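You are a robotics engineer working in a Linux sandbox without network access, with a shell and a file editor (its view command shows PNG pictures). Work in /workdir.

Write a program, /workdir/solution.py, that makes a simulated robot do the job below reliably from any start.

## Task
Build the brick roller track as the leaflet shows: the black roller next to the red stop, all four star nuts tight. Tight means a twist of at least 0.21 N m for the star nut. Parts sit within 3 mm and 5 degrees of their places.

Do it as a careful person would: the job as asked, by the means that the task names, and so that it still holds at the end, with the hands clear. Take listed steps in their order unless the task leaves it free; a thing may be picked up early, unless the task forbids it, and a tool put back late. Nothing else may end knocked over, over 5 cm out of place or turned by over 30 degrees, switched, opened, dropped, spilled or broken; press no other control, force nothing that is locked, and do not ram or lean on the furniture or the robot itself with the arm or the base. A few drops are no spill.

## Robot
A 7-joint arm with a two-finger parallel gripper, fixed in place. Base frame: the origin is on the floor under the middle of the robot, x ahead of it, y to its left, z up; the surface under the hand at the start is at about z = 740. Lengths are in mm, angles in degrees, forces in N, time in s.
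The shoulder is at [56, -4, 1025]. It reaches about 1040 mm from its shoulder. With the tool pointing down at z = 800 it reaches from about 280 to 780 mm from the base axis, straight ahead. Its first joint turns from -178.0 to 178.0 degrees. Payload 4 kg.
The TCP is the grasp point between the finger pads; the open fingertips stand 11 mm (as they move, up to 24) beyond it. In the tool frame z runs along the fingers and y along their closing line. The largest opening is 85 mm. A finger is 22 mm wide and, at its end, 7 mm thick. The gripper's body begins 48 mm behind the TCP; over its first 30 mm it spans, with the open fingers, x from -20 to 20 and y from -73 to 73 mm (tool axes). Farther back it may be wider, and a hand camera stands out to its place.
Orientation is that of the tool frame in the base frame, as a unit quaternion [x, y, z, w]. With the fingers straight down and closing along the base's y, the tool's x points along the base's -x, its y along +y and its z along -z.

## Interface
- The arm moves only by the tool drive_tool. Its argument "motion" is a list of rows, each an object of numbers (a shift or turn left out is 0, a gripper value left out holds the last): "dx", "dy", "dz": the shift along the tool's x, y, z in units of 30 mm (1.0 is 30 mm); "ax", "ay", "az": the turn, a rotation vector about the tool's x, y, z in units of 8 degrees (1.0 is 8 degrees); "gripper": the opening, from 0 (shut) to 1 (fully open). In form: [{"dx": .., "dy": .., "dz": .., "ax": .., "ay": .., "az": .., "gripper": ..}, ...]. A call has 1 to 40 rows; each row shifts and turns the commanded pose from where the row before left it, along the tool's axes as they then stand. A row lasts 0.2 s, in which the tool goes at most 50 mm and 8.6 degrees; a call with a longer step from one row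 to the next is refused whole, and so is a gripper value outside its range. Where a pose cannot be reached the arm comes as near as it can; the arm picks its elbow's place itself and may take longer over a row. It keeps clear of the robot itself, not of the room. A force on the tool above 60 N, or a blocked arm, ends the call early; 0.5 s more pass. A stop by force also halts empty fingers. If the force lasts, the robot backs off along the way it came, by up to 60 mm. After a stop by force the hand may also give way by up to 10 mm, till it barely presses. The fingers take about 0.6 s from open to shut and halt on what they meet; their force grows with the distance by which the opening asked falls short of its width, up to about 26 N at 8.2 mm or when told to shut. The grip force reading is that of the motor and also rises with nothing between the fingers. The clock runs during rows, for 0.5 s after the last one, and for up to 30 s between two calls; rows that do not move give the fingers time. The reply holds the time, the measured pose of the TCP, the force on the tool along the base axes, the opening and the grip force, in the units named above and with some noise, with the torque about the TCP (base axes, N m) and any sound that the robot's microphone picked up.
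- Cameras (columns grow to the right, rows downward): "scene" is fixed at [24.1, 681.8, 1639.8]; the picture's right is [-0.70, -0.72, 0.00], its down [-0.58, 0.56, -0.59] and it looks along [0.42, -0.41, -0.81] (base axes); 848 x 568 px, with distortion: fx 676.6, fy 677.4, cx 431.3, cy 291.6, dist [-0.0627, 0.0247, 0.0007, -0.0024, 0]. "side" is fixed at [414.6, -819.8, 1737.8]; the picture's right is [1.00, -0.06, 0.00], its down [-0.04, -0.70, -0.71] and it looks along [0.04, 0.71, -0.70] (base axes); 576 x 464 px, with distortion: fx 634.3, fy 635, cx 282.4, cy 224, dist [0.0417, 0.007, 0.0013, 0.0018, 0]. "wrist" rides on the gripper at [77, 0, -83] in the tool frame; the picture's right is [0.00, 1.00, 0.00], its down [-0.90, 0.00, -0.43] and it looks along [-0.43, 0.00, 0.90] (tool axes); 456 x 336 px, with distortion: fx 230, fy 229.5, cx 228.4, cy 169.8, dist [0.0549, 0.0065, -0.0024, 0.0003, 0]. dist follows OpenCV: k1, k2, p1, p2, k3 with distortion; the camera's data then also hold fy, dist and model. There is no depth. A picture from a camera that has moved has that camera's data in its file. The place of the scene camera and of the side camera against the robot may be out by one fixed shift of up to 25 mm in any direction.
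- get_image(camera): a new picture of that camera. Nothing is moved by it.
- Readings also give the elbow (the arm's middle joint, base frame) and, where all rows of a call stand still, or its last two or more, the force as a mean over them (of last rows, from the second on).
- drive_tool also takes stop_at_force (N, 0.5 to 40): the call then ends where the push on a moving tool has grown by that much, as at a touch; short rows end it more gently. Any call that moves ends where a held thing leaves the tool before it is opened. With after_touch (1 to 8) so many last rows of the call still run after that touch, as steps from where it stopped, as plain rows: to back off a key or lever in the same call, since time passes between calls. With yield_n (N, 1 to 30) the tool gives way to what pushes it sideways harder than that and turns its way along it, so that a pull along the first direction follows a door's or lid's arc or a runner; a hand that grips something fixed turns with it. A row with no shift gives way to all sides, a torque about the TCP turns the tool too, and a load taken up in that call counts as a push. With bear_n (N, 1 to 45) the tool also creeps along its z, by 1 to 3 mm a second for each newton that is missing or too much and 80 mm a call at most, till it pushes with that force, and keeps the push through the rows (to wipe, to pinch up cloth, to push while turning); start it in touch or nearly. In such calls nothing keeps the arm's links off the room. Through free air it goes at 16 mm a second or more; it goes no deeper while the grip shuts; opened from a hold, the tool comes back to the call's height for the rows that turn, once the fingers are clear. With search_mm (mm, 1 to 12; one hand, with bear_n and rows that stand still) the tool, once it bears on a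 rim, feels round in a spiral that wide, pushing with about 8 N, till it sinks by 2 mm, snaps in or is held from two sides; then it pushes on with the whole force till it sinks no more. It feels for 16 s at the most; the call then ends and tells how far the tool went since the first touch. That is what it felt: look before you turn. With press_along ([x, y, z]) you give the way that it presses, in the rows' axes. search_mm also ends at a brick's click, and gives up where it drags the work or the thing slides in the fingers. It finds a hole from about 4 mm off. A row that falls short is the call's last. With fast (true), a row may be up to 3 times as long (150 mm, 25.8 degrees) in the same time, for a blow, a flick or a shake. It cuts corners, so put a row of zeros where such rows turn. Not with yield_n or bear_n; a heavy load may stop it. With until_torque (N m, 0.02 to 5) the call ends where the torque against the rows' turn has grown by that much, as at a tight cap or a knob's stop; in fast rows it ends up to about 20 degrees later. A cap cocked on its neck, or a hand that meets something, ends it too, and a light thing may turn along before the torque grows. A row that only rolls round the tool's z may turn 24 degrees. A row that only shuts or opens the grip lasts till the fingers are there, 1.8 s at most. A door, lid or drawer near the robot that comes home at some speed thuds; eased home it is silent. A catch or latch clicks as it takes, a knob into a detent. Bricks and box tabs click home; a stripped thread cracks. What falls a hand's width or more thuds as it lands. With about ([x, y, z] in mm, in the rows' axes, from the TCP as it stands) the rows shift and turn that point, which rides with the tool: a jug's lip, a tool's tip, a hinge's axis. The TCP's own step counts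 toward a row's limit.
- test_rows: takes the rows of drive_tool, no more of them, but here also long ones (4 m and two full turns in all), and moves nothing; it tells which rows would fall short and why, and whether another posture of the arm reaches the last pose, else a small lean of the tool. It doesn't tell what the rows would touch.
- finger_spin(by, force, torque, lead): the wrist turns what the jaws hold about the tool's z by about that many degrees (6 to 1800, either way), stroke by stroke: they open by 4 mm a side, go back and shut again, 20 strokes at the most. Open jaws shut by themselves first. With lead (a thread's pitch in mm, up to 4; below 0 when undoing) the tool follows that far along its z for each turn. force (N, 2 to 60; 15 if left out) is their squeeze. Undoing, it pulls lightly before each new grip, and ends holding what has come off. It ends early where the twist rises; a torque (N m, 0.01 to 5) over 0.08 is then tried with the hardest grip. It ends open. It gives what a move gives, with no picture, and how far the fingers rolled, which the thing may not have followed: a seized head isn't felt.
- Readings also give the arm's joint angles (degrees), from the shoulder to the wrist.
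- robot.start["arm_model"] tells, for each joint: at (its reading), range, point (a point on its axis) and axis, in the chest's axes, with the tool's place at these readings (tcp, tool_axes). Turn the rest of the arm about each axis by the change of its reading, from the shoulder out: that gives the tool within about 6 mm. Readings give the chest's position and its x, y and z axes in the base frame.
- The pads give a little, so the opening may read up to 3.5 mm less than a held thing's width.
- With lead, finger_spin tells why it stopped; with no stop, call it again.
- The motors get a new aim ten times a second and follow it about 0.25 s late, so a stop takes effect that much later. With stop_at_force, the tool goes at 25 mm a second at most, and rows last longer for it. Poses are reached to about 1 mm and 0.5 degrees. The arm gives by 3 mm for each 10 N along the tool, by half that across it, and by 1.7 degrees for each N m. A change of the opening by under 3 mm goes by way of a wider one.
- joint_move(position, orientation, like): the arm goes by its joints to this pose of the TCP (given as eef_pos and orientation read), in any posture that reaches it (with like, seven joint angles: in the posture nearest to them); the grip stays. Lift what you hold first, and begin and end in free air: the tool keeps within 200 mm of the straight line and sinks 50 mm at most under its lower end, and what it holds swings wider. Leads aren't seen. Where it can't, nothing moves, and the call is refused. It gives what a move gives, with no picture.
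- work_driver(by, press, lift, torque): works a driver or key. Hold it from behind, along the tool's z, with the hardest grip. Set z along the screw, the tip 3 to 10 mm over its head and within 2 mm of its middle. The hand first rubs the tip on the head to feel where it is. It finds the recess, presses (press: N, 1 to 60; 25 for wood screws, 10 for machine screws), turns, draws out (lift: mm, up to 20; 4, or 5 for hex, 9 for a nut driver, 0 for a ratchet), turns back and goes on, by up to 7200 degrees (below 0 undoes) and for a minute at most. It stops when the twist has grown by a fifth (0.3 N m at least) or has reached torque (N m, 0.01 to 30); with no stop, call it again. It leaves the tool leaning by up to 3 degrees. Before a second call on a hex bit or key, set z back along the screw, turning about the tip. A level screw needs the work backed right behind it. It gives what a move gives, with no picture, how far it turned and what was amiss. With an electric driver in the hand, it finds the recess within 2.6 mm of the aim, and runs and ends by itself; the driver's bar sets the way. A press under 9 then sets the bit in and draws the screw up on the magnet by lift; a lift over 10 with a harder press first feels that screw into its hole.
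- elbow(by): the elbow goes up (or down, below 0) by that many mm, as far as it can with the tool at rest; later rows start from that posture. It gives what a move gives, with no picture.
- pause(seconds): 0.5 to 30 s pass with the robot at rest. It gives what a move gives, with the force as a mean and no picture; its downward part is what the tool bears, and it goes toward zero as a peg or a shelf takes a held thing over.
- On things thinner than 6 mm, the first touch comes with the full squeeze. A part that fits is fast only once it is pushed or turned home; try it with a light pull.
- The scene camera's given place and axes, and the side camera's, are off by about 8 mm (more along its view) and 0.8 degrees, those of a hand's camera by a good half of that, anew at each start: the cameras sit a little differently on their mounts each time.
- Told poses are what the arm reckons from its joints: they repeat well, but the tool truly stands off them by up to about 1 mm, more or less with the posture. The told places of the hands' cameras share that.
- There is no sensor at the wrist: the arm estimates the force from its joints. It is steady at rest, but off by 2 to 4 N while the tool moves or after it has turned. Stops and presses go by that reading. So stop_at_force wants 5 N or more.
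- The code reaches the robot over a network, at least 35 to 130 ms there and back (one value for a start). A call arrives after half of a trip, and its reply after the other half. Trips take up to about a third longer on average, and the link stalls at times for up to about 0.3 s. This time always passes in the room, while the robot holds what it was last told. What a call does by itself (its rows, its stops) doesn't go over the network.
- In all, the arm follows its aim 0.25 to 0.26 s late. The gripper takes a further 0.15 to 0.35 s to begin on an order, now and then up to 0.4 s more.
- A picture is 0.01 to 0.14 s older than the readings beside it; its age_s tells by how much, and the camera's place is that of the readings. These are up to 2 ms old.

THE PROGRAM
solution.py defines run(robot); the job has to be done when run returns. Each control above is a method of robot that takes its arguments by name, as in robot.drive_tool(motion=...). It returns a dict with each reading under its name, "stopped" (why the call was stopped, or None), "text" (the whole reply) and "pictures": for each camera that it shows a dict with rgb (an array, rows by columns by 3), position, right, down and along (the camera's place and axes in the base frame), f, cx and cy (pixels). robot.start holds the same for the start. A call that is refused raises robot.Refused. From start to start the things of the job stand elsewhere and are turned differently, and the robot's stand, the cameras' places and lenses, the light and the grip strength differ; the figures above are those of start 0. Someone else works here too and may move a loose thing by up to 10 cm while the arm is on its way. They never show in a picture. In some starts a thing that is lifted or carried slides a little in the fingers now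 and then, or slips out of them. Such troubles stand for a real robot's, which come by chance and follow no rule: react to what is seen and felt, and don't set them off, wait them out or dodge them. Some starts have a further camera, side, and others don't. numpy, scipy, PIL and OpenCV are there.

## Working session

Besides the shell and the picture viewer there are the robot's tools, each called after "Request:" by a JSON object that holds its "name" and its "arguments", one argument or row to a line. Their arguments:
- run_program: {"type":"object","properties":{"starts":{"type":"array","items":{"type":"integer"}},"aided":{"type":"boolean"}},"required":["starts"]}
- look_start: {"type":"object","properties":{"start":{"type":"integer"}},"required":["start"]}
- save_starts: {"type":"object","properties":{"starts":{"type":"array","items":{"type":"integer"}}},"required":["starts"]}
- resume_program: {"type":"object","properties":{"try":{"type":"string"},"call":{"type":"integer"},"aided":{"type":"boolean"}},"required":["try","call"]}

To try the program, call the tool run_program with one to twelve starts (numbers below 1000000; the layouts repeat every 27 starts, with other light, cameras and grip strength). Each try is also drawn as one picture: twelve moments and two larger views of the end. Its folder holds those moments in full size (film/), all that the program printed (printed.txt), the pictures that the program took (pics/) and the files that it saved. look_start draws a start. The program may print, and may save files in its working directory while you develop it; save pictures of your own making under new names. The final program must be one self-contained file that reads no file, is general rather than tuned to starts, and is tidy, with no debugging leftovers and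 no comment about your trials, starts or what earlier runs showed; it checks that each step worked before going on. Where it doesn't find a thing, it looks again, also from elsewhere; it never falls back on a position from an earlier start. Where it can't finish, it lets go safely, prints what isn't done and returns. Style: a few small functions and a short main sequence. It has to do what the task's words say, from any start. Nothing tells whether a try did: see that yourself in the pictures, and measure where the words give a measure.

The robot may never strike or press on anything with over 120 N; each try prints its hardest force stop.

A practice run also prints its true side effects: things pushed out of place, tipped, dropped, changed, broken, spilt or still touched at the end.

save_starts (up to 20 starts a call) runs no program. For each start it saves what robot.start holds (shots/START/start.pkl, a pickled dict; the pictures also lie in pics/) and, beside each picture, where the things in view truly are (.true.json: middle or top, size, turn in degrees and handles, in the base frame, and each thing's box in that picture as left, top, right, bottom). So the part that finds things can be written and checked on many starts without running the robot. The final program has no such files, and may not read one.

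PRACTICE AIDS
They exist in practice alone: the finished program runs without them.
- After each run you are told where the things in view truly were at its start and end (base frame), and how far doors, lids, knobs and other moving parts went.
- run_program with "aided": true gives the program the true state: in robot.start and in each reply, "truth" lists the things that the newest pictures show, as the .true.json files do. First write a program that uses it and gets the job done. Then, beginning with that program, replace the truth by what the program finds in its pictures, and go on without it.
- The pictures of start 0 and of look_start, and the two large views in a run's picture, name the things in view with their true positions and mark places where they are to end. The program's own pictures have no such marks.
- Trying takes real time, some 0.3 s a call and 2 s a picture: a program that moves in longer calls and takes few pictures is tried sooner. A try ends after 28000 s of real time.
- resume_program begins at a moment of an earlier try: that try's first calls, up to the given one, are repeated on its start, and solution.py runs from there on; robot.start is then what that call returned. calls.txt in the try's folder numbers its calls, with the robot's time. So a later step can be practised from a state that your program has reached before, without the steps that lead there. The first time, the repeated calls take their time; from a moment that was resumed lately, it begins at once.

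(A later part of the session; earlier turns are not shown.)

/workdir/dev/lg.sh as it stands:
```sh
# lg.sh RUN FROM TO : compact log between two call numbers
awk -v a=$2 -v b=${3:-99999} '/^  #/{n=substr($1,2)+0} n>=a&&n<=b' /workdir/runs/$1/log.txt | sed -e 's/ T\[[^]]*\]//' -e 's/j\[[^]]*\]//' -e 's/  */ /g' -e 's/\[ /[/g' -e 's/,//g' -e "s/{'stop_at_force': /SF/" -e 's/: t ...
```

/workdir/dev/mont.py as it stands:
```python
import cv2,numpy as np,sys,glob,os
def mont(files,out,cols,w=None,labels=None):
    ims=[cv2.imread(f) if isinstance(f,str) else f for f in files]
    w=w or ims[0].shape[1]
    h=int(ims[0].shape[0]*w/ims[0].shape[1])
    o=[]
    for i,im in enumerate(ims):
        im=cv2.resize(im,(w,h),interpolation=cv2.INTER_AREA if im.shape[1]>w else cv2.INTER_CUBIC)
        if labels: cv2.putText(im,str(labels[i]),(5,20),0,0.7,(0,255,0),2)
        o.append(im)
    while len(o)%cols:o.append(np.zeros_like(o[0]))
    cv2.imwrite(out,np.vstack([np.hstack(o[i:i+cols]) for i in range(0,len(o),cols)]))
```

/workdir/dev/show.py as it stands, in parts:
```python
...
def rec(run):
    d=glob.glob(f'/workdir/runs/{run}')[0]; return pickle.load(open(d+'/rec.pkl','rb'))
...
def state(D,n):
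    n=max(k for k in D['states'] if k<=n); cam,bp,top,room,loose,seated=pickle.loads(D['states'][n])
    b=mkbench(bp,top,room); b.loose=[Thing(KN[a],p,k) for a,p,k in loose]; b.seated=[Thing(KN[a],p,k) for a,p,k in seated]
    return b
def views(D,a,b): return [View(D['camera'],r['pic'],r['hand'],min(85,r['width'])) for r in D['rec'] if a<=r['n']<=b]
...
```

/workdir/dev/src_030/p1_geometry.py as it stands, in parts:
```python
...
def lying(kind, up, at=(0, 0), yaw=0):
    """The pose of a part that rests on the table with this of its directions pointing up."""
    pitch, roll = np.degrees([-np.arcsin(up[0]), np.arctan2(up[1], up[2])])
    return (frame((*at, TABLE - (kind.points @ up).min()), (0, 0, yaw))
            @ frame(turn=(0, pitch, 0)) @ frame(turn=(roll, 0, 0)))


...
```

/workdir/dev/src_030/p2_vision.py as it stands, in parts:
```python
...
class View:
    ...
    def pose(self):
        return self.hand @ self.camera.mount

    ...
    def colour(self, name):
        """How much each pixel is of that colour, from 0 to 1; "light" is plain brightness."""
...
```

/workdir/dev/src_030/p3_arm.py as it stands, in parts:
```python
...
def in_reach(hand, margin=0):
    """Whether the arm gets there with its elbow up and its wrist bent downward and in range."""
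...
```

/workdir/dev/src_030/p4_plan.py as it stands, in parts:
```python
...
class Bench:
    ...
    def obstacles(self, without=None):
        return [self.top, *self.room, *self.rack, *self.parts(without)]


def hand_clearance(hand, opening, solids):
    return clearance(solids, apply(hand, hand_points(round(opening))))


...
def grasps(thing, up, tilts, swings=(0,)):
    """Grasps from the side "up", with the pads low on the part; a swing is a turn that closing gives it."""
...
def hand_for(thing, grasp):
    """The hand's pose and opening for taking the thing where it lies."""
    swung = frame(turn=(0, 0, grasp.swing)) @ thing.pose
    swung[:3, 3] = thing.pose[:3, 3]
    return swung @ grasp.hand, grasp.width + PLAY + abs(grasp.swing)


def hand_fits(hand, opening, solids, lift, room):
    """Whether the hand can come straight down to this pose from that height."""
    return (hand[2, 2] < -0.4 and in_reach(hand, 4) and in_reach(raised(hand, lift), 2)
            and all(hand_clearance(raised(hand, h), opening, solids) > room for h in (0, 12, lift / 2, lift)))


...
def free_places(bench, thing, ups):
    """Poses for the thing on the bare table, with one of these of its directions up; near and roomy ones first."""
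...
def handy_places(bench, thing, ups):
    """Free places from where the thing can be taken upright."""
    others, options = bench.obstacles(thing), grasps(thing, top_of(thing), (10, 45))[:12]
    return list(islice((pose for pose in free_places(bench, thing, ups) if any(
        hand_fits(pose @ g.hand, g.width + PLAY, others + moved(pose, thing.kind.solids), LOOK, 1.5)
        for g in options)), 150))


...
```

```bash
cd /workdir/dev; sh lg.sh 030_start15 257 270; echo; sh lg.sh 030_start7 707 775 | grep -v "fit " | head -90
```

```text
 #257 4 t323 [538.8 271.7 884.3] F[0.0 0.0 -1.4] w24.5 
STEP 257 keeper bar 2
 plan 0.0s NONE keeper bar [575.34 781.38 745. ]
 plan 0.1s keeper bar [575.34 781.38 745. ] cost 94 tilt 55/55 swing 32 head -182/-184 hold [-9.62 0. 20.7 ]
 #259 16 t328 [563.6 775.3 848.1] F[-0.3 -0.1 0.6] w60.5 
 fit bar q1.00 d [0.9 -1.5 0. 0. 0. -0.1] at [576.2 779.9 745. ] 177.7 err [-0.8 0.9 0. ]
 #261 4 t330 [567.0 774.5 794.8] F[0.2 -0.3 1.0] w60.5 
 fit bar q1.00 d [0.7 -0.4 0. 0. 0. -0. ] at [576.9 779.5 745. ] 177.7 err [-0.1 0.5 0. ]
 #263 5 t332 [567.0 773.6 765.0] F[0.7 0.8 -0.8] w60.5 SF12} 
 fit bar q1.00 d [-0.2 -0. 0. 0. 0. -0.1] at [576.7 779.4 745. ] 177.6 err [-0.3 0.4 0. ]
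 #265 1 t334 [566.9 774.8 773.1] F[-1.4 -1.8 5.0] w0.0 
TROUBLE in pick the keeper bar is not between the fingers
TROUBLE in rearrange the keeper bar is not between the fingers
TROUBLE in fetch the keeper bar is not between the fingers
 #266 1 t335 [566.8 775.0 773.3] F[-0.7 -0.6 -1.1] w0.0 stopped in row 1: the held thing left the tool; the commanded pose is now the measured one
TROUBLE in free_hand stopped in row 1: the held thing left the tool; the commanded pose is now the measured one
 #267 1 t336 [566.8 774.9 773.3] F[-0.7 -0.6 -1.0] w0.0 
 #268 1 t337 [566.9 774.8 773.4] F[-0.2 -0.5 -0.9] w8.2 
 #269 4 t338 [567.1 774.7 833.4] F[0.7 -1.0 -1.7] w8.2 
UNWIND
 #270 5 t340 [563.3 765.1 1048.8] F[0.6 0.2 -1.6] w8.2 

 #709 24 t1252 [764.8 643.4 853.2] F[-0.7 -0.8 -0.1] w43.7 
 #711 4 t1253 [763.5 641.7 797.8] F[-0.8 -0.3 -0.1] w43.9 
 #713 5 t1256 [763.0 642.4 767.0] F[-1.2 -1.2 0.8] w43.7 SF12} 
 #715 1 t1258 [762.9 642.4 766.9] F[-1.4 -0.8 0.4] w30.7 
 #716 5 t1259 [763.0 642.1 806.9] F[-0.4 0.2 -0.1] w30.7 
 #719 22 t1265 [704.6 56.8 880.4] F[1.2 -1.2 -0.5] w30.0 
 lineup
 #721 3 t1266 [707.1 54.6 872.3] F[1.2 0.0 -0.3] w30.0 
 #722 5 t1268 [707.0 54.6 866.3] F[-1.9 -1.2 5.4] w30.0 SF12} 
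 #724 5 t1270 [706.4 54.8 872.7] F[-0.9 -0.8 -1.5] w30.0 
 lineup
 #726 3 t1271 [707.6 53.4 872.2] F[-0.4 -0.8 -1.3] w30.0 
 #727 3 t1272 [706.4 52.2 873.2] F[0.9 -0.7 -1.3] w30.0 
 #728 3 t1274 [706.4 52.5 872.8] F[1.0 -0.1 -0.5] w30.0 
 #729 5 t1275 [707.1 54.3 866.4] F[-1.6 1.9 4.1] w30.0 SF12} 
 #731 5 t1277 [706.7 52.5 873.1] F[-1.2 -0.8 0.2] w30.0 
 lineup
 #733 3 t1278 [706.5 56.8 872.7] F[-1.6 -1.3 -0.5] w30.0 
 #734 5 t1280 [707.0 57.1 869.8] F[-2.7 -0.2 10.7] w30.0 SF12} 
 #736 6 t1282 [706.9 56.9 874.5] F[0.0 2.1 -0.5] w30.0 
 lineup
 #738 3 t1283 [708.6 54.6 873.2] F[0.4 1.2 0.2] w30.0 
 #739 5 t1285 [707.2 54.2 866.6] F[-5.4 -0.8 5.9] w30.0 SF12} 
 #741 5 t1287 [708.8 54.2 872.6] F[-0.3 1.2 -0.7] w30.0 
 lineup
 #743 3 t1288 [704.8 54.0 873.4] F[0.1 0.0 -0.2] w30.0 
 #744 5 t1290 [706.9 54.4 866.5] F[3.0 0.0 6.0] w30.0 SF12} 
 #746 5 t1292 [704.8 54.3 872.8] F[0.3 -0.3 -1.6] w30.0 
 lineup
 #748 3 t1293 [708.3 52.6 873.4] F[0.1 -0.4 -0.4] w30.0 
 #749 5 t1295 [708.9 52.2 870.1] F[-2.1 1.0 10.4] w30.0 SF12} 
 #751 6 t1296 [709.1 51.9 875.8] F[-1.0 0.9 -0.9] w30.0 
 lineup
 #753 3 t1298 [708.7 56.3 872.8] F[0.8 0.2 -0.2] w30.0 
 #754 5 t1300 [709.0 56.7 870.0] F[-2.6 0.5 9.3] w30.0 SF12} 
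 #756 5 t1301 [708.6 56.0 875.1] F[-0.2 0.3 -0.5] w30.0 
 lineup
 #758 3 t1303 [705.4 57.3 873.4] F[-0.5 0.2 -0.9] w30.0 
 #759 3 t1304 [703.8 55.9 873.3] F[-0.7 1.0 0.1] w30.0 
 #760 3 t1305 [704.9 56.4 873.0] F[-0.8 -0.2 -0.9] w30.0 
 #761 5 t1307 [705.3 56.6 869.9] F[-1.2 0.4 10.7] w30.0 SF12} 
 #763 5 t1308 [705.2 56.7 874.8] F[-0.8 -0.5 -0.4] w30.0 
 lineup
 #765 3 t1310 [704.6 53.0 873.9] F[0.2 -0.6 0.2] w30.0 
 #766 5 t1312 [704.6 52.7 870.1] F[-2.2 0.9 10.0] w30.0 SF12} 
 #768 5 t1313 [704.5 52.9 875.9] F[1.3 0.0 -0.9] w30.0 
TROUBLE in enter the star nut does not go onto its seat
 #769 6 t1315 [704.6 52.6 905.8] F[-0.9 0.2 1.3] w30.0 SF20} 
 #771 27 t1322 [465.4 -323.2 790.6] F[-2.3 0.4 2.0] w30.0 
 #773 4 t1324 [463.5 -323.5 775.4] F[-3.0 1.6 2.1] w30.0 
 #774 6 t1326 [463.8 -323.0 767.4] F[-0.2 -0.6 8.9] w30.0 SF10} 
 #775 1 t1327 [462.7 -323.5 767.5] F[0.4 -0.1 1.1] w30.0 
```

```bash
cd /workdir/dev; sh lg.sh 030_start7 707 742 | cut -c1-140; grep -h -B3 -A0 "  off" ../runs/030_start{0,3,6,9,10}/log.txt | grep -A3 "86[0-9]\.[0-9]\] F.*w\(29\|30\|31\)" | grep -E "off" | cut -c1-100 | head -50
```

```text
 #709 24 t1252 [764.8 643.4 853.2] F[-0.7 -0.8 -0.1] w43.7 
 fit nut q0.86 d [-0.2 -1.6 0. 0. 0. 1.8] at [769.4 649.9 749.5] 21.8 err []
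 #711 4 t1253 [763.5 641.7 797.8] F[-0.8 -0.3 -0.1] w43.9 
 fit nut q0.85 d [-0.1 -0.1 0. 0. 0. 1. ] at [769.3 649.8 749.5] 22.7 err []
 #713 5 t1256 [763.0 642.4 767.0] F[-1.2 -1.2 0.8] w43.7 SF12} 
 fit nut q0.86 d [0.2 0.1 0. 0. 0. -1.3] at [769.5 649.9 749.5] 21.4 err []
 #715 1 t1258 [762.9 642.4 766.9] F[-1.4 -0.8 0.4] w30.7 
 #716 5 t1259 [763.0 642.1 806.9] F[-0.4 0.2 -0.1] w30.7 
 fit nut hand q0.57 d [-0.1 0.2 -0.3 -0. -0. 0. ] at [769. 649.7 789.6] 22.8 err []
 fit nut hand q0.57 d [-0.2 0.2 -0.5 0. 0.2 0. ] at [768.9 649.6 789.7] 22.8 err []
 #719 22 t1265 [704.6 56.8 880.4] F[1.2 -1.2 -0.5] w30.0 
 lineup
 fit nut hand q0.19 d [-0.1 -0.2 -0.2 0. -0. -0. ] at [709.4 48.4 863. ] -91.4 err []
 fit nut hand q0.63 d [-0.5 0.2 -3.9 0. 0.2 0. ] at [707.6 50.9 865.1] -91.4 err []
 #721 3 t1266 [707.1 54.6 872.3] F[1.2 0.0 -0.3] w30.0 
 #722 5 t1268 [707.0 54.6 866.3] F[-1.9 -1.2 5.4] w30.0 SF12} 
 fit nut hand q0.69 d [-0.1 0.3 -0.1 0. 0. -0. ] at [709.8 48.7 851.1] -91.6 err []
 fit nut hand q0.69 d [0.1 0.3 -0.3 0. 0.1 -0. ] at [709.8 48.8 851.3] -91.6 err []
 #724 5 t1270 [706.4 54.8 872.7] F[-0.9 -0.8 -1.5] w30.0 
 lineup
 fit nut hand q0.70 d [-0. 0.3 -0.1 0. 0. -0. ] at [709.2 48.9 857.5] -91.9 err []
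 fit nut hand q0.70 d [0. 0.3 -0.3 0. 0.2 -0. ] at [709.2 48.9 857.6] -91.9 err []
 #726 3 t1271 [707.6 53.4 872.2] F[-0.4 -0.8 -1.3] w30.0 
 #727 3 t1272 [706.4 52.2 873.2] F[0.9 -0.7 -1.3] w30.0 
 #728 3 t1274 [706.4 52.5 872.8] F[1.0 -0.1 -0.5] w30.0 
 #729 5 t1275 [707.1 54.3 866.4] F[-1.6 1.9 4.1] w30.0 SF12} 
 fit nut hand q0.67 d [-0.1 0.2 -0.3 0. 0. 0. ] at [710. 48.8 851.1] -91.8 err []
 fit nut hand q0.67 d [0. 0.2 -0.5 0. 0.1 -0. ] at [709.9 48.8 851.4] -91.8 err []
 #731 5 t1277 [706.7 52.5 873.1] F[-1.2 -0.8 0.2] w30.0 
 lineup
 fit nut hand q0.62 d [-0.1 0.1 -0.2 0. 0. -0. ] at [709.6 47. 857.8] -91.8 err []
 fit nut hand q0.63 d [0. 0.1 -0.9 0. 0. -0. ] at [709.5 47.3 858.3] -91.8 err []
 #733 3 t1278 [706.5 56.8 872.7] F[-1.6 -1.3 -0.5] w30.0 
 #734 5 t1280 [707.0 57.1 869.8] F[-2.7 -0.2 10.7] w30.0 SF12} 
 fit nut hand q0.69 d [-0.1 0.2 -0.3 0. 0. 0. ] at [709.9 51.3 854.7] -91.9 err []
 fit nut hand q0.70 d [0.1 0.2 -0.8 -0. 0.2 0. ] at [709.8 51.5 855.1] -91.9 err []
 #736 6 t1282 [706.9 56.9 874.5] F[0.0 2.1 -0.5] w30.0 
 lineup
 fit nut hand q0.24 d [-0.1 -0.4 -0.2 -0. -0. 0. ] at [711.4 49.2 857.2] -91.9 err []
 fit nut hand q0.69 d [-0.2 0.2 -3.6 0. 0.2 0. ] at [709.7 51.3 859.2] -91.9 err []
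 #738 3 t1283 [708.6 54.6 873.2] F[0.4 1.2 0.2] w30.0 
 #739 5 t1285 [707.2 54.2 866.6] F[-5.4 -0.8 5.9] w30.0 SF12} 
 fit nut hand q0.72 d [0. 0.4 0. -0. -0. -0. ] at [709.9 48.5 851.3] -91.4 err []
 fit nut hand q0.72 d [0.2 0.4 -0.2 0. 0. -0. ] at [709.9 48.5 851.6] -91.4 err []
 #741 5 t1287 [708.8 54.2 872.6] F[-0.3 1.2 -0.7] w30.0 
 lineup
 fit nut hand q0.62 d [0. 0.3 -0. -0. -0. 0. ] at [711.5 48.5 857.4] -91.3 err []
 fit nut hand q0.62 d [0.3 0.2 -0.8 0. 0.3 -0. ] at [711.4 48.9 858.1] -91.3 err []
    off [[0.2, -0.2, 0.6], [0.2, -0.2, 0.6]] defl [ 0.2 -0.2  1.6]
    off [[0.2, -0.1, 0.5], [0.2, -0.1, 0.5]] defl [ 0.2 -0.2  5.1]
    off [[1.0, -0.3, 0.2], [1.0, -0.3, 0.2]] defl [ 1.  -0.4  1.2]
    off [[0.9, -0.4, 0.2], [0.9, -0.4, 0.2]] defl [ 0.9 -0.4  4.4]
    off [[0.4, 0.2, 0.4], [0.4, 0.2, 0.4]] defl [0.4 0.1 1.4]
    off [[0.4, 0.2, 0.4], [0.4, 0.2, 0.4]] defl [0.4 0.1 4.7]
    off [[0.5, -0.9, 0.2], [0.5, -0.9, 0.2]] defl [ 0.6 -0.9  1.2]
    off [[0.4, -0.9, 0.1], [0.4, -0.9, 0.1]] defl [ 0.5 -0.8  4.3]
    off [[0.1, -1.3, 0.1], [0.1, -1.3, 0.1]] defl [ 0.1 -1.3  1.1]
    off [[0.1, -1.3, 0.1], [0.1, -1.3, 0.1]] defl [ 0.1 -1.3  4.2]
    off [[3.2, -2.0, 0.4], [3.2, -2.0, 0.4]] defl [ 0.8 -0.4  1.4]
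    off [[3.2, -2.0, 0.4], [3.2, -2.0, 0.4]] defl [ 0.8 -0.4  4.8]
    off [[2.1, -0.9, -0.4], [2.1, -0.9, -0.4]] defl [1.9 0.9 0.6]
    off [[2.1, -0.9, -0.4], [2.1, -0.9, -0.4]] defl [1.9 0.9 3.2]
    off [[0.7, -3.0, -1.3], [0.7, -3.0, -1.3]] defl [ 0.8 -1.3 -0.3]
    off [[0.7, -3.0, -1.3], [0.7, -3.0, -1.3]] defl [ 0.8 -1.3  1.4]
    off [[-0.1, 0.2, 0.4], [-0.1, 0.2, 0.4]] defl [-0.2  0.2  1.4]
    off [[-0.1, 0.3, 0.4], [-0.1, 0.3, 0.4]] defl [-0.2  0.2  4.8]
    off [[1.3, -0.3, 1.6], [1.3, -0.3, 1.6]] defl [ 1.4 -0.3  2.6]
    off [[1.3, -0.3, 1.6], [1.3, -0.3, 1.6]] defl [ 1.4 -0.3  7.1]
    off [[-0.0, 0.3, 1.7], [-0.0, 0.3, 1.7]] defl [-0.   0.2  2.7]
    off [[-0.0, 0.4, 1.6], [-0.0, 0.4, 1.6]] defl [-0.   0.3  7.3]
    off [[0.4, 0.7, 0.2], [0.4, 0.7, 0.2]] defl [0.3 0.8 1.2]
    off [[0.4, 0.7, 0.1], [0.4, 0.7, 0.1]] defl [0.3 0.8 4.3]
    off [[3.1, -1.0, 0.1], [3.1, -1.0, 0.1]] defl [ 1.3 -0.7  1.1]
    off [[3.1, -1.0, 0.0], [3.1, -1.0, 0.0]] defl [ 1.3 -0.7  4.1]
    off [[1.9, 0.6, 0.3], [1.9, 0.6, 0.3]] defl [2.  0.5 1.3]
    off [[1.9, 0.6, 0.3], [1.9, 0.6, 0.3]] defl [2.  0.5 4.6]
    off [[0.2, -0.1, 0.7], [0.2, -0.1, 0.7]] defl [ 0.2 -0.1  1.7]
    off [[0.2, -0.1, 0.6], [0.2, -0.1, 0.6]] defl [ 0.2 -0.1  5.3]
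    off [[0.3, 0.5, 0.6], [0.3, 0.5, 0.6]] defl [0.3 0.5 1.6]
    off [[0.3, 0.5, 0.6], [0.3, 0.5, 0.6]] defl [0.3 0.5 5.2]
    off [[2.3, -0.2, 0.5], [2.3, -0.2, 0.5]] defl [0.9 0.7 1.5]
    off [[2.3, -0.1, 0.4], [2.3, -0.1, 0.4]] defl [0.8 0.7 4.9]
    off [[0.9, -0.3, 0.8], [0.9, -0.3, 0.8]] defl [ 0.8 -0.2  1.8]
    off [[0.8, -0.2, 0.7], [0.8, -0.2, 0.7]] defl [ 0.7 -0.1  5.5]
    off [[1.0, -0.5, 0.8], [1.0, -0.5, 0.8]] defl [ 1.1 -0.4  1.8]
    off [[1.1, -0.5, 0.7], [1.1, -0.5, 0.7]] defl [ 1.1 -0.3  5.4]
```

```bash
cd /workdir/dev; ls ../runs | tr '\n' ' '; python3 drops.py $(cd ../runs; ls -d 02[5-9]_* | while read r; do [ -f $r/log.txt ] && grep -q "left the tool" $r/log.txt && echo $r; done) 2>&1 | cut -c1-170
```

```text
002_start1 004_start0 005_start0 006_start0 007_start13 008_start0 008_start1 008_start2 008_start3 009_start1 009_start14 009_start17 010_start0 010_start10 010_start11 010_start12 010_start2 010_start3 010_start4 010_start5 010_start6 010_start7 010_start8 010_start9 011_start13 011_start15 011_start16 011_start18 011_start19 011_start20 011_start21 011_start22 011_start23 011_start24 011_start25 011_start26 012_start0 013_start0 014_start0 015_start0 016_start0 017_start0 018_start0 019_start0 020_start0 021_start0 022_start0 023_start0 024_start0 025_start0 026_start0 027_start1 027_start10 027_start11 027_start12 027_start13 027_start15 027_start19 027_start2 027_start26 027_start3 027_start4 027_start8 028_start0 029_start1 029_start10 029_start11 029_start12 029_start13 029_start14 029_start15 029_start19 029_start2 029_start3 029_start4 029_start8 030_start0 030_start10 030_start11 030_start12 030_start15 030_start16 030_start3 030_start5 030_start6 030_start7 030_start8 030_start9 Traceback (most recent call last):
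  File "/workdir/dev/drops.py", line 12, in <module>
    before=[r for r in D['rec'] if r['n']<n][-1]; bed=[t for r in D['rec'] if r['n']<n for t in r['truth'] if t['name']=='track bed'][-1]
                                                      ~~~~~~~~~~~~~~~~~~~~~~~~~~~~~~~~~~~~~~~~~~~~~~~~~~~~~~~~~~~~~~~~~~~~~~~~~~~~~~~^^^^
IndexError: list index out of range
```

```bash
cd /workdir/dev; for r in $(cd ../runs; ls -d 02[79]_*); do grep -q "left the tool" ../runs/$r/log.txt && python3 drops.py $r 2>&1 | cut -c1-170; done
```

```text
027_start11 STEP 257 spacer 2 # 268 dt 7 from [457.1, -104.8, 767.1] at [540.0, 173.1, 888.4] bed [550.0, 297.0]
       274 spacer [525.0, 107.0, 750.0] yaw -97.0 tilt 0 [740.0, 760.0]
027_start11 STEP 354 front guide rail # 364 dt 5 from [587.9, -39.6, 766.3] at [557.5, 56.8, 976.7] bed [550.0, 297.0]
       370 guide rail [602.0, -23.0, 747.0] yaw -3.0 tilt 0 [740.0, 754.0]
027_start15 STEP 213 rear keeper bar # 417 dt 56 from [581.0, 510.5, 768.2] at [235.0, -12.9, 897.9] bed [601.0, 293.0]
027_start19 STEP 65 rear side plate # 73 dt 2 from [566.0, 415.0, 781.4] at [565.5, 416.1, 821.2] bed [651.0, 199.0]
       107 track bed [662.0, 280.0, 791.0] yaw -72.0 tilt 0 [740.0, 843.0]
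       107 slotted side plate [557.0, 446.0, 760.0] yaw 10.0 tilt 0 [740.0, 780.0]
       107 keeper bar [580.0, 479.0, 745.0] yaw 5.0 tilt 0 [740.0, 750.0]
       107 slotted side plate [604.0, 260.0, 768.0] yaw 108.0 tilt 0 [748.0, 788.0]
       114 track bed [662.0, 281.0, 791.0] yaw -72.0 tilt 0 [740.0, 843.0]
       114 slotted side plate [557.0, 449.0, 760.0] yaw 10.0 tilt 0 [740.0, 780.0]
       114 keeper bar [580.0, 481.0, 745.0] yaw 5.0 tilt 0 [740.0, 750.0]
       114 slotted side plate [603.0, 261.0, 768.0] yaw 108.0 tilt 0 [748.0, 788.0]
027_start4 STEP 64 rear side plate # 74 dt 3 from [545.5, 369.5, 781.3] at [547.9, 371.0, 825.2] bed [603.0, 142.0]
029_start10 STEP 361 front guide rail # 370 dt 2 from [547.8, -17.5, 767.3] at [547.8, -17.0, 807.0] bed [551.0, 286.0]
029_start10 STEP 361 front guide rail # 653 dt 6 from [503.9, -200.6, 767.1] at [427.5, -202.2, 1270.3] bed [551.0, 285.0]
029_start12 STEP 239 roller 5 # 251 dt 2 from [503.8, 353.9, 775.6] at [505.8, 354.6, 818.8] bed [655.0, 272.0]
029_start12 STEP 991 star nut 3 # 1003 dt 4 from [556.6, 656.9, 768.9] at [577.4, 523.0, 890.3] bed [655.0, 272.0]
029_start19 STEP 178 roller 3 # 190 dt 2 from [501.4, 148.4, 775.5] at [501.9, 148.3, 815.7] bed [651.0, 199.0]
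029_start19 STEP 351 spacer 2 # 363 dt 3 from [754.1, -227.5, 766.9] at [739.3, -76.8, 887.6] bed [651.0, 199.0]
029_start19 STEP 511 star nut 1 # 523 dt 7 from [449.8, -169.4, 769.2] at [543.2, -10.1, 889.2] bed [651.0, 199.0]
029_start4 STEP 276 rear keeper bar # 288 dt 5 from [566.3, 423.6, 768.6] at [605.6, 306.5, 888.6] bed [601.0, 142.0]
       296 keeper bar [561.0, 412.0, 745.0] yaw -6.0 tilt 0 [740.0, 750.0]
029_start4 STEP 735 star nut 3 # 747 dt 6 from [541.9, 562.7, 768.8] at [537.7, 284.7, 889.5] bed [601.0, 142.0]
```

```bash
cd /workdir/dev; cat > t27.py <<'E'
from show import *
D=rec('030_start5'); b=state(D,90); t=[t for t in b.loose if t.kind is PLATE][0]
t.pose=lying(PLATE,ACROSS,(553.3,465),-174); print(t.pose.round(2))
for rm in ([],[KEEPER,RAIL]):
    b.loose=[x for x in b.loose if x.kind not in rm or x.pose[1,3]<300]
    G=grasps(t,t.pose[2,:3],range(-15,66,5))
    ok=[g for g in G if hand_fits(*hand_for(t,g),b.obstacles(t)+t.solids,LOOK,.2)]
    print(len(G),len(ok),[(round(np.degrees(np.arccos(-(t.pose@g.hand)[2,2]))),round(g.hand[0,3])) for g in ok][:30])
    H=handy_places(b,t,[ALONG,-ALONG]); print('places',len(H),len(free_places(b,t,[ALONG,-ALONG])))
    for g in G[::7]:
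        n=sum(hand_fits(h@g.hand,48,b.obstacles(t),30,1.5) for h in H)
        if n: print(round(np.degrees(np.arccos(-(t.pose@g.hand)[2,2]))),g.hand[:3,3].round(),g.hand[:3,0].round(1),n, round(hand_clearance(*hand_for(t,g),b.obstacles(t)[1:]),1), in_reach(hand_for(t,g)[0],4))
E
python3 t27.py; grep -A3 "w1[56]\.[0-9] " ../runs/030_start5/log.txt | grep "^  #" | sed -n 1,8p | cut -c1-110
```

```text
[[ -0.99   0.    -0.1  553.3 ]
 [ -0.1   -0.     0.99 465.  ]
 [  0.     1.     0.   748.  ]
 [  0.     0.     0.     1.  ]]
408 32 [(5, -1), (5, -1), (5, -9), (0, -8), (0, -8), (5, -9), (5, -15), (5, -17), (5, -1), (0, -16), (0, -16), (10, -22), (5, -17), (5, -15), (5, -23), (5, -1), (5, -9), (0, -24), (0, -8), (0, -8), (5, -9), (5, -15), (5, -17), (0, -16), (0, -16), (10, -22), (5, -17), (5, -15), (5, -23), (15, -21)]
places 0 1375
408 32 [(5, -1), (5, -1), (5, -9), (0, -8), (0, -8), (5, -9), (5, -15), (5, -17), (5, -1), (0, -16), (0, -16), (10, -22), (5, -17), (5, -15), (5, -23), (5, -1), (5, -9), (0, -24), (0, -8), (0, -8), (5, -9), (5, -15), (5, -17), (0, -16), (0, -16), (10, -22), (5, -17), (5, -15), (5, -23), (15, -21)]
places 0 1555
  #57 1 t99 [545.7, 31.2, 781.0] F[1.5, -1.1, 0.2] T[0.07, -0.14, 0.09] w16.0 j[23, 41, 28, 110, -42, 28, 39] 
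  #58 5 t101 [546.3, 31.8, 820.7] F[-0.9, 0.9, -5.6] T[-0.2, -0.22, 0.0] w16.0 j[26, 37, 33, 108, -37, 34, 34]
  #61 16 t105 [561.9, 258.1, 896.1] F[1.6, 0.6, -6.9] T[-0.24, 0.38, 0.21] w16.0 j[29, 39, 13, 80, -20, 60, 80
  #63 3 t106 [562.5, 257.4, 889.0] F[1.4, -1.4, -5.8] T[0.08, 0.33, 0.08] w16.0 j[29, 40, 12, 80, -20, 59, 81]
  #64 3 t108 [561.8, 258.2, 889.5] F[2.0, -0.5, -6.3] T[-0.02, 0.41, 0.08] w16.0 j[30, 40, 13, 80, -21, 59, 81
  #65 3 t109 [561.9, 256.7, 888.8] F[2.5, 0.1, -5.4] T[-0.12, 0.53, 0.13] w16.0 j[29, 40, 13, 80, -21, 59, 82]
  #66 3 t110 [561.6, 258.3, 889.0] F[2.5, -0.8, -5.2] T[-0.02, 0.52, 0.1] w16.0 j[30, 40, 13, 80, -21, 59, 81]
  #67 3 t111 [562.2, 257.4, 889.1] F[0.6, 1.0, -5.6] T[-0.29, 0.25, 0.04] w16.0 j[29, 40, 13, 80, -21, 59, 81]
```

```bash
cd /workdir/dev; grep STEP ../runs/030_start16/log.txt | tr '\n' ';'; python3 - <<'E'
from show import *
D=rec('030_start16'); print([r['n'] for r in D['rec'] if 225<r['n']<270])
V=views(D,226,262)
ims=[]
for v in (V[2],V[7],V[10]):
    ims+= [v.rgb.astype(np.uint8)]+[np.repeat((np.clip(m,0,1)*255).astype(np.uint8)[...,None],3,2) for m in (v.colour('grey'),v.colour('light')/2.5)]
mont(ims,'a.png',3,600,list(range(9)))
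E
```

```text
STEP 51 side plate 1;STEP 76 measuring the bed after side plate 1;STEP 91 side plate 2;STEP 112 end stop 1;STEP 132 roller 1;STEP 153 roller 2;STEP 173 roller 3;STEP 195 roller 4;STEP 216 roller 5;STEP 299 keeper bar 1;STEP 385 keeper bar 2;STEP 405 spacer 1;STEP 425 spacer 2;STEP 445 spacer 3;STEP 465 spacer 4;STEP 490 guide rail 1;STEP 514 guide rail 2;STEP 534 star nut 1;STEP 555 tightening star nut 1;STEP 626 measuring the bed after star nut 1;STEP 641 star nut 2;STEP 661 tightening star nut 2;STEP 732 measuring the bed after star nut 2;STEP 747 star nut 3;STEP 767 tightening star nut 3;STEP 838 measuring the bed after star nut 3;STEP 853 star nut 4;STEP 873 tightening star nut 4;STEP 944 measuring the bed after star nut 4;[233, 235, 237, 239, 241, 243, 245, 247, 249, 252, 255, 258, 261, 264, 267]
```

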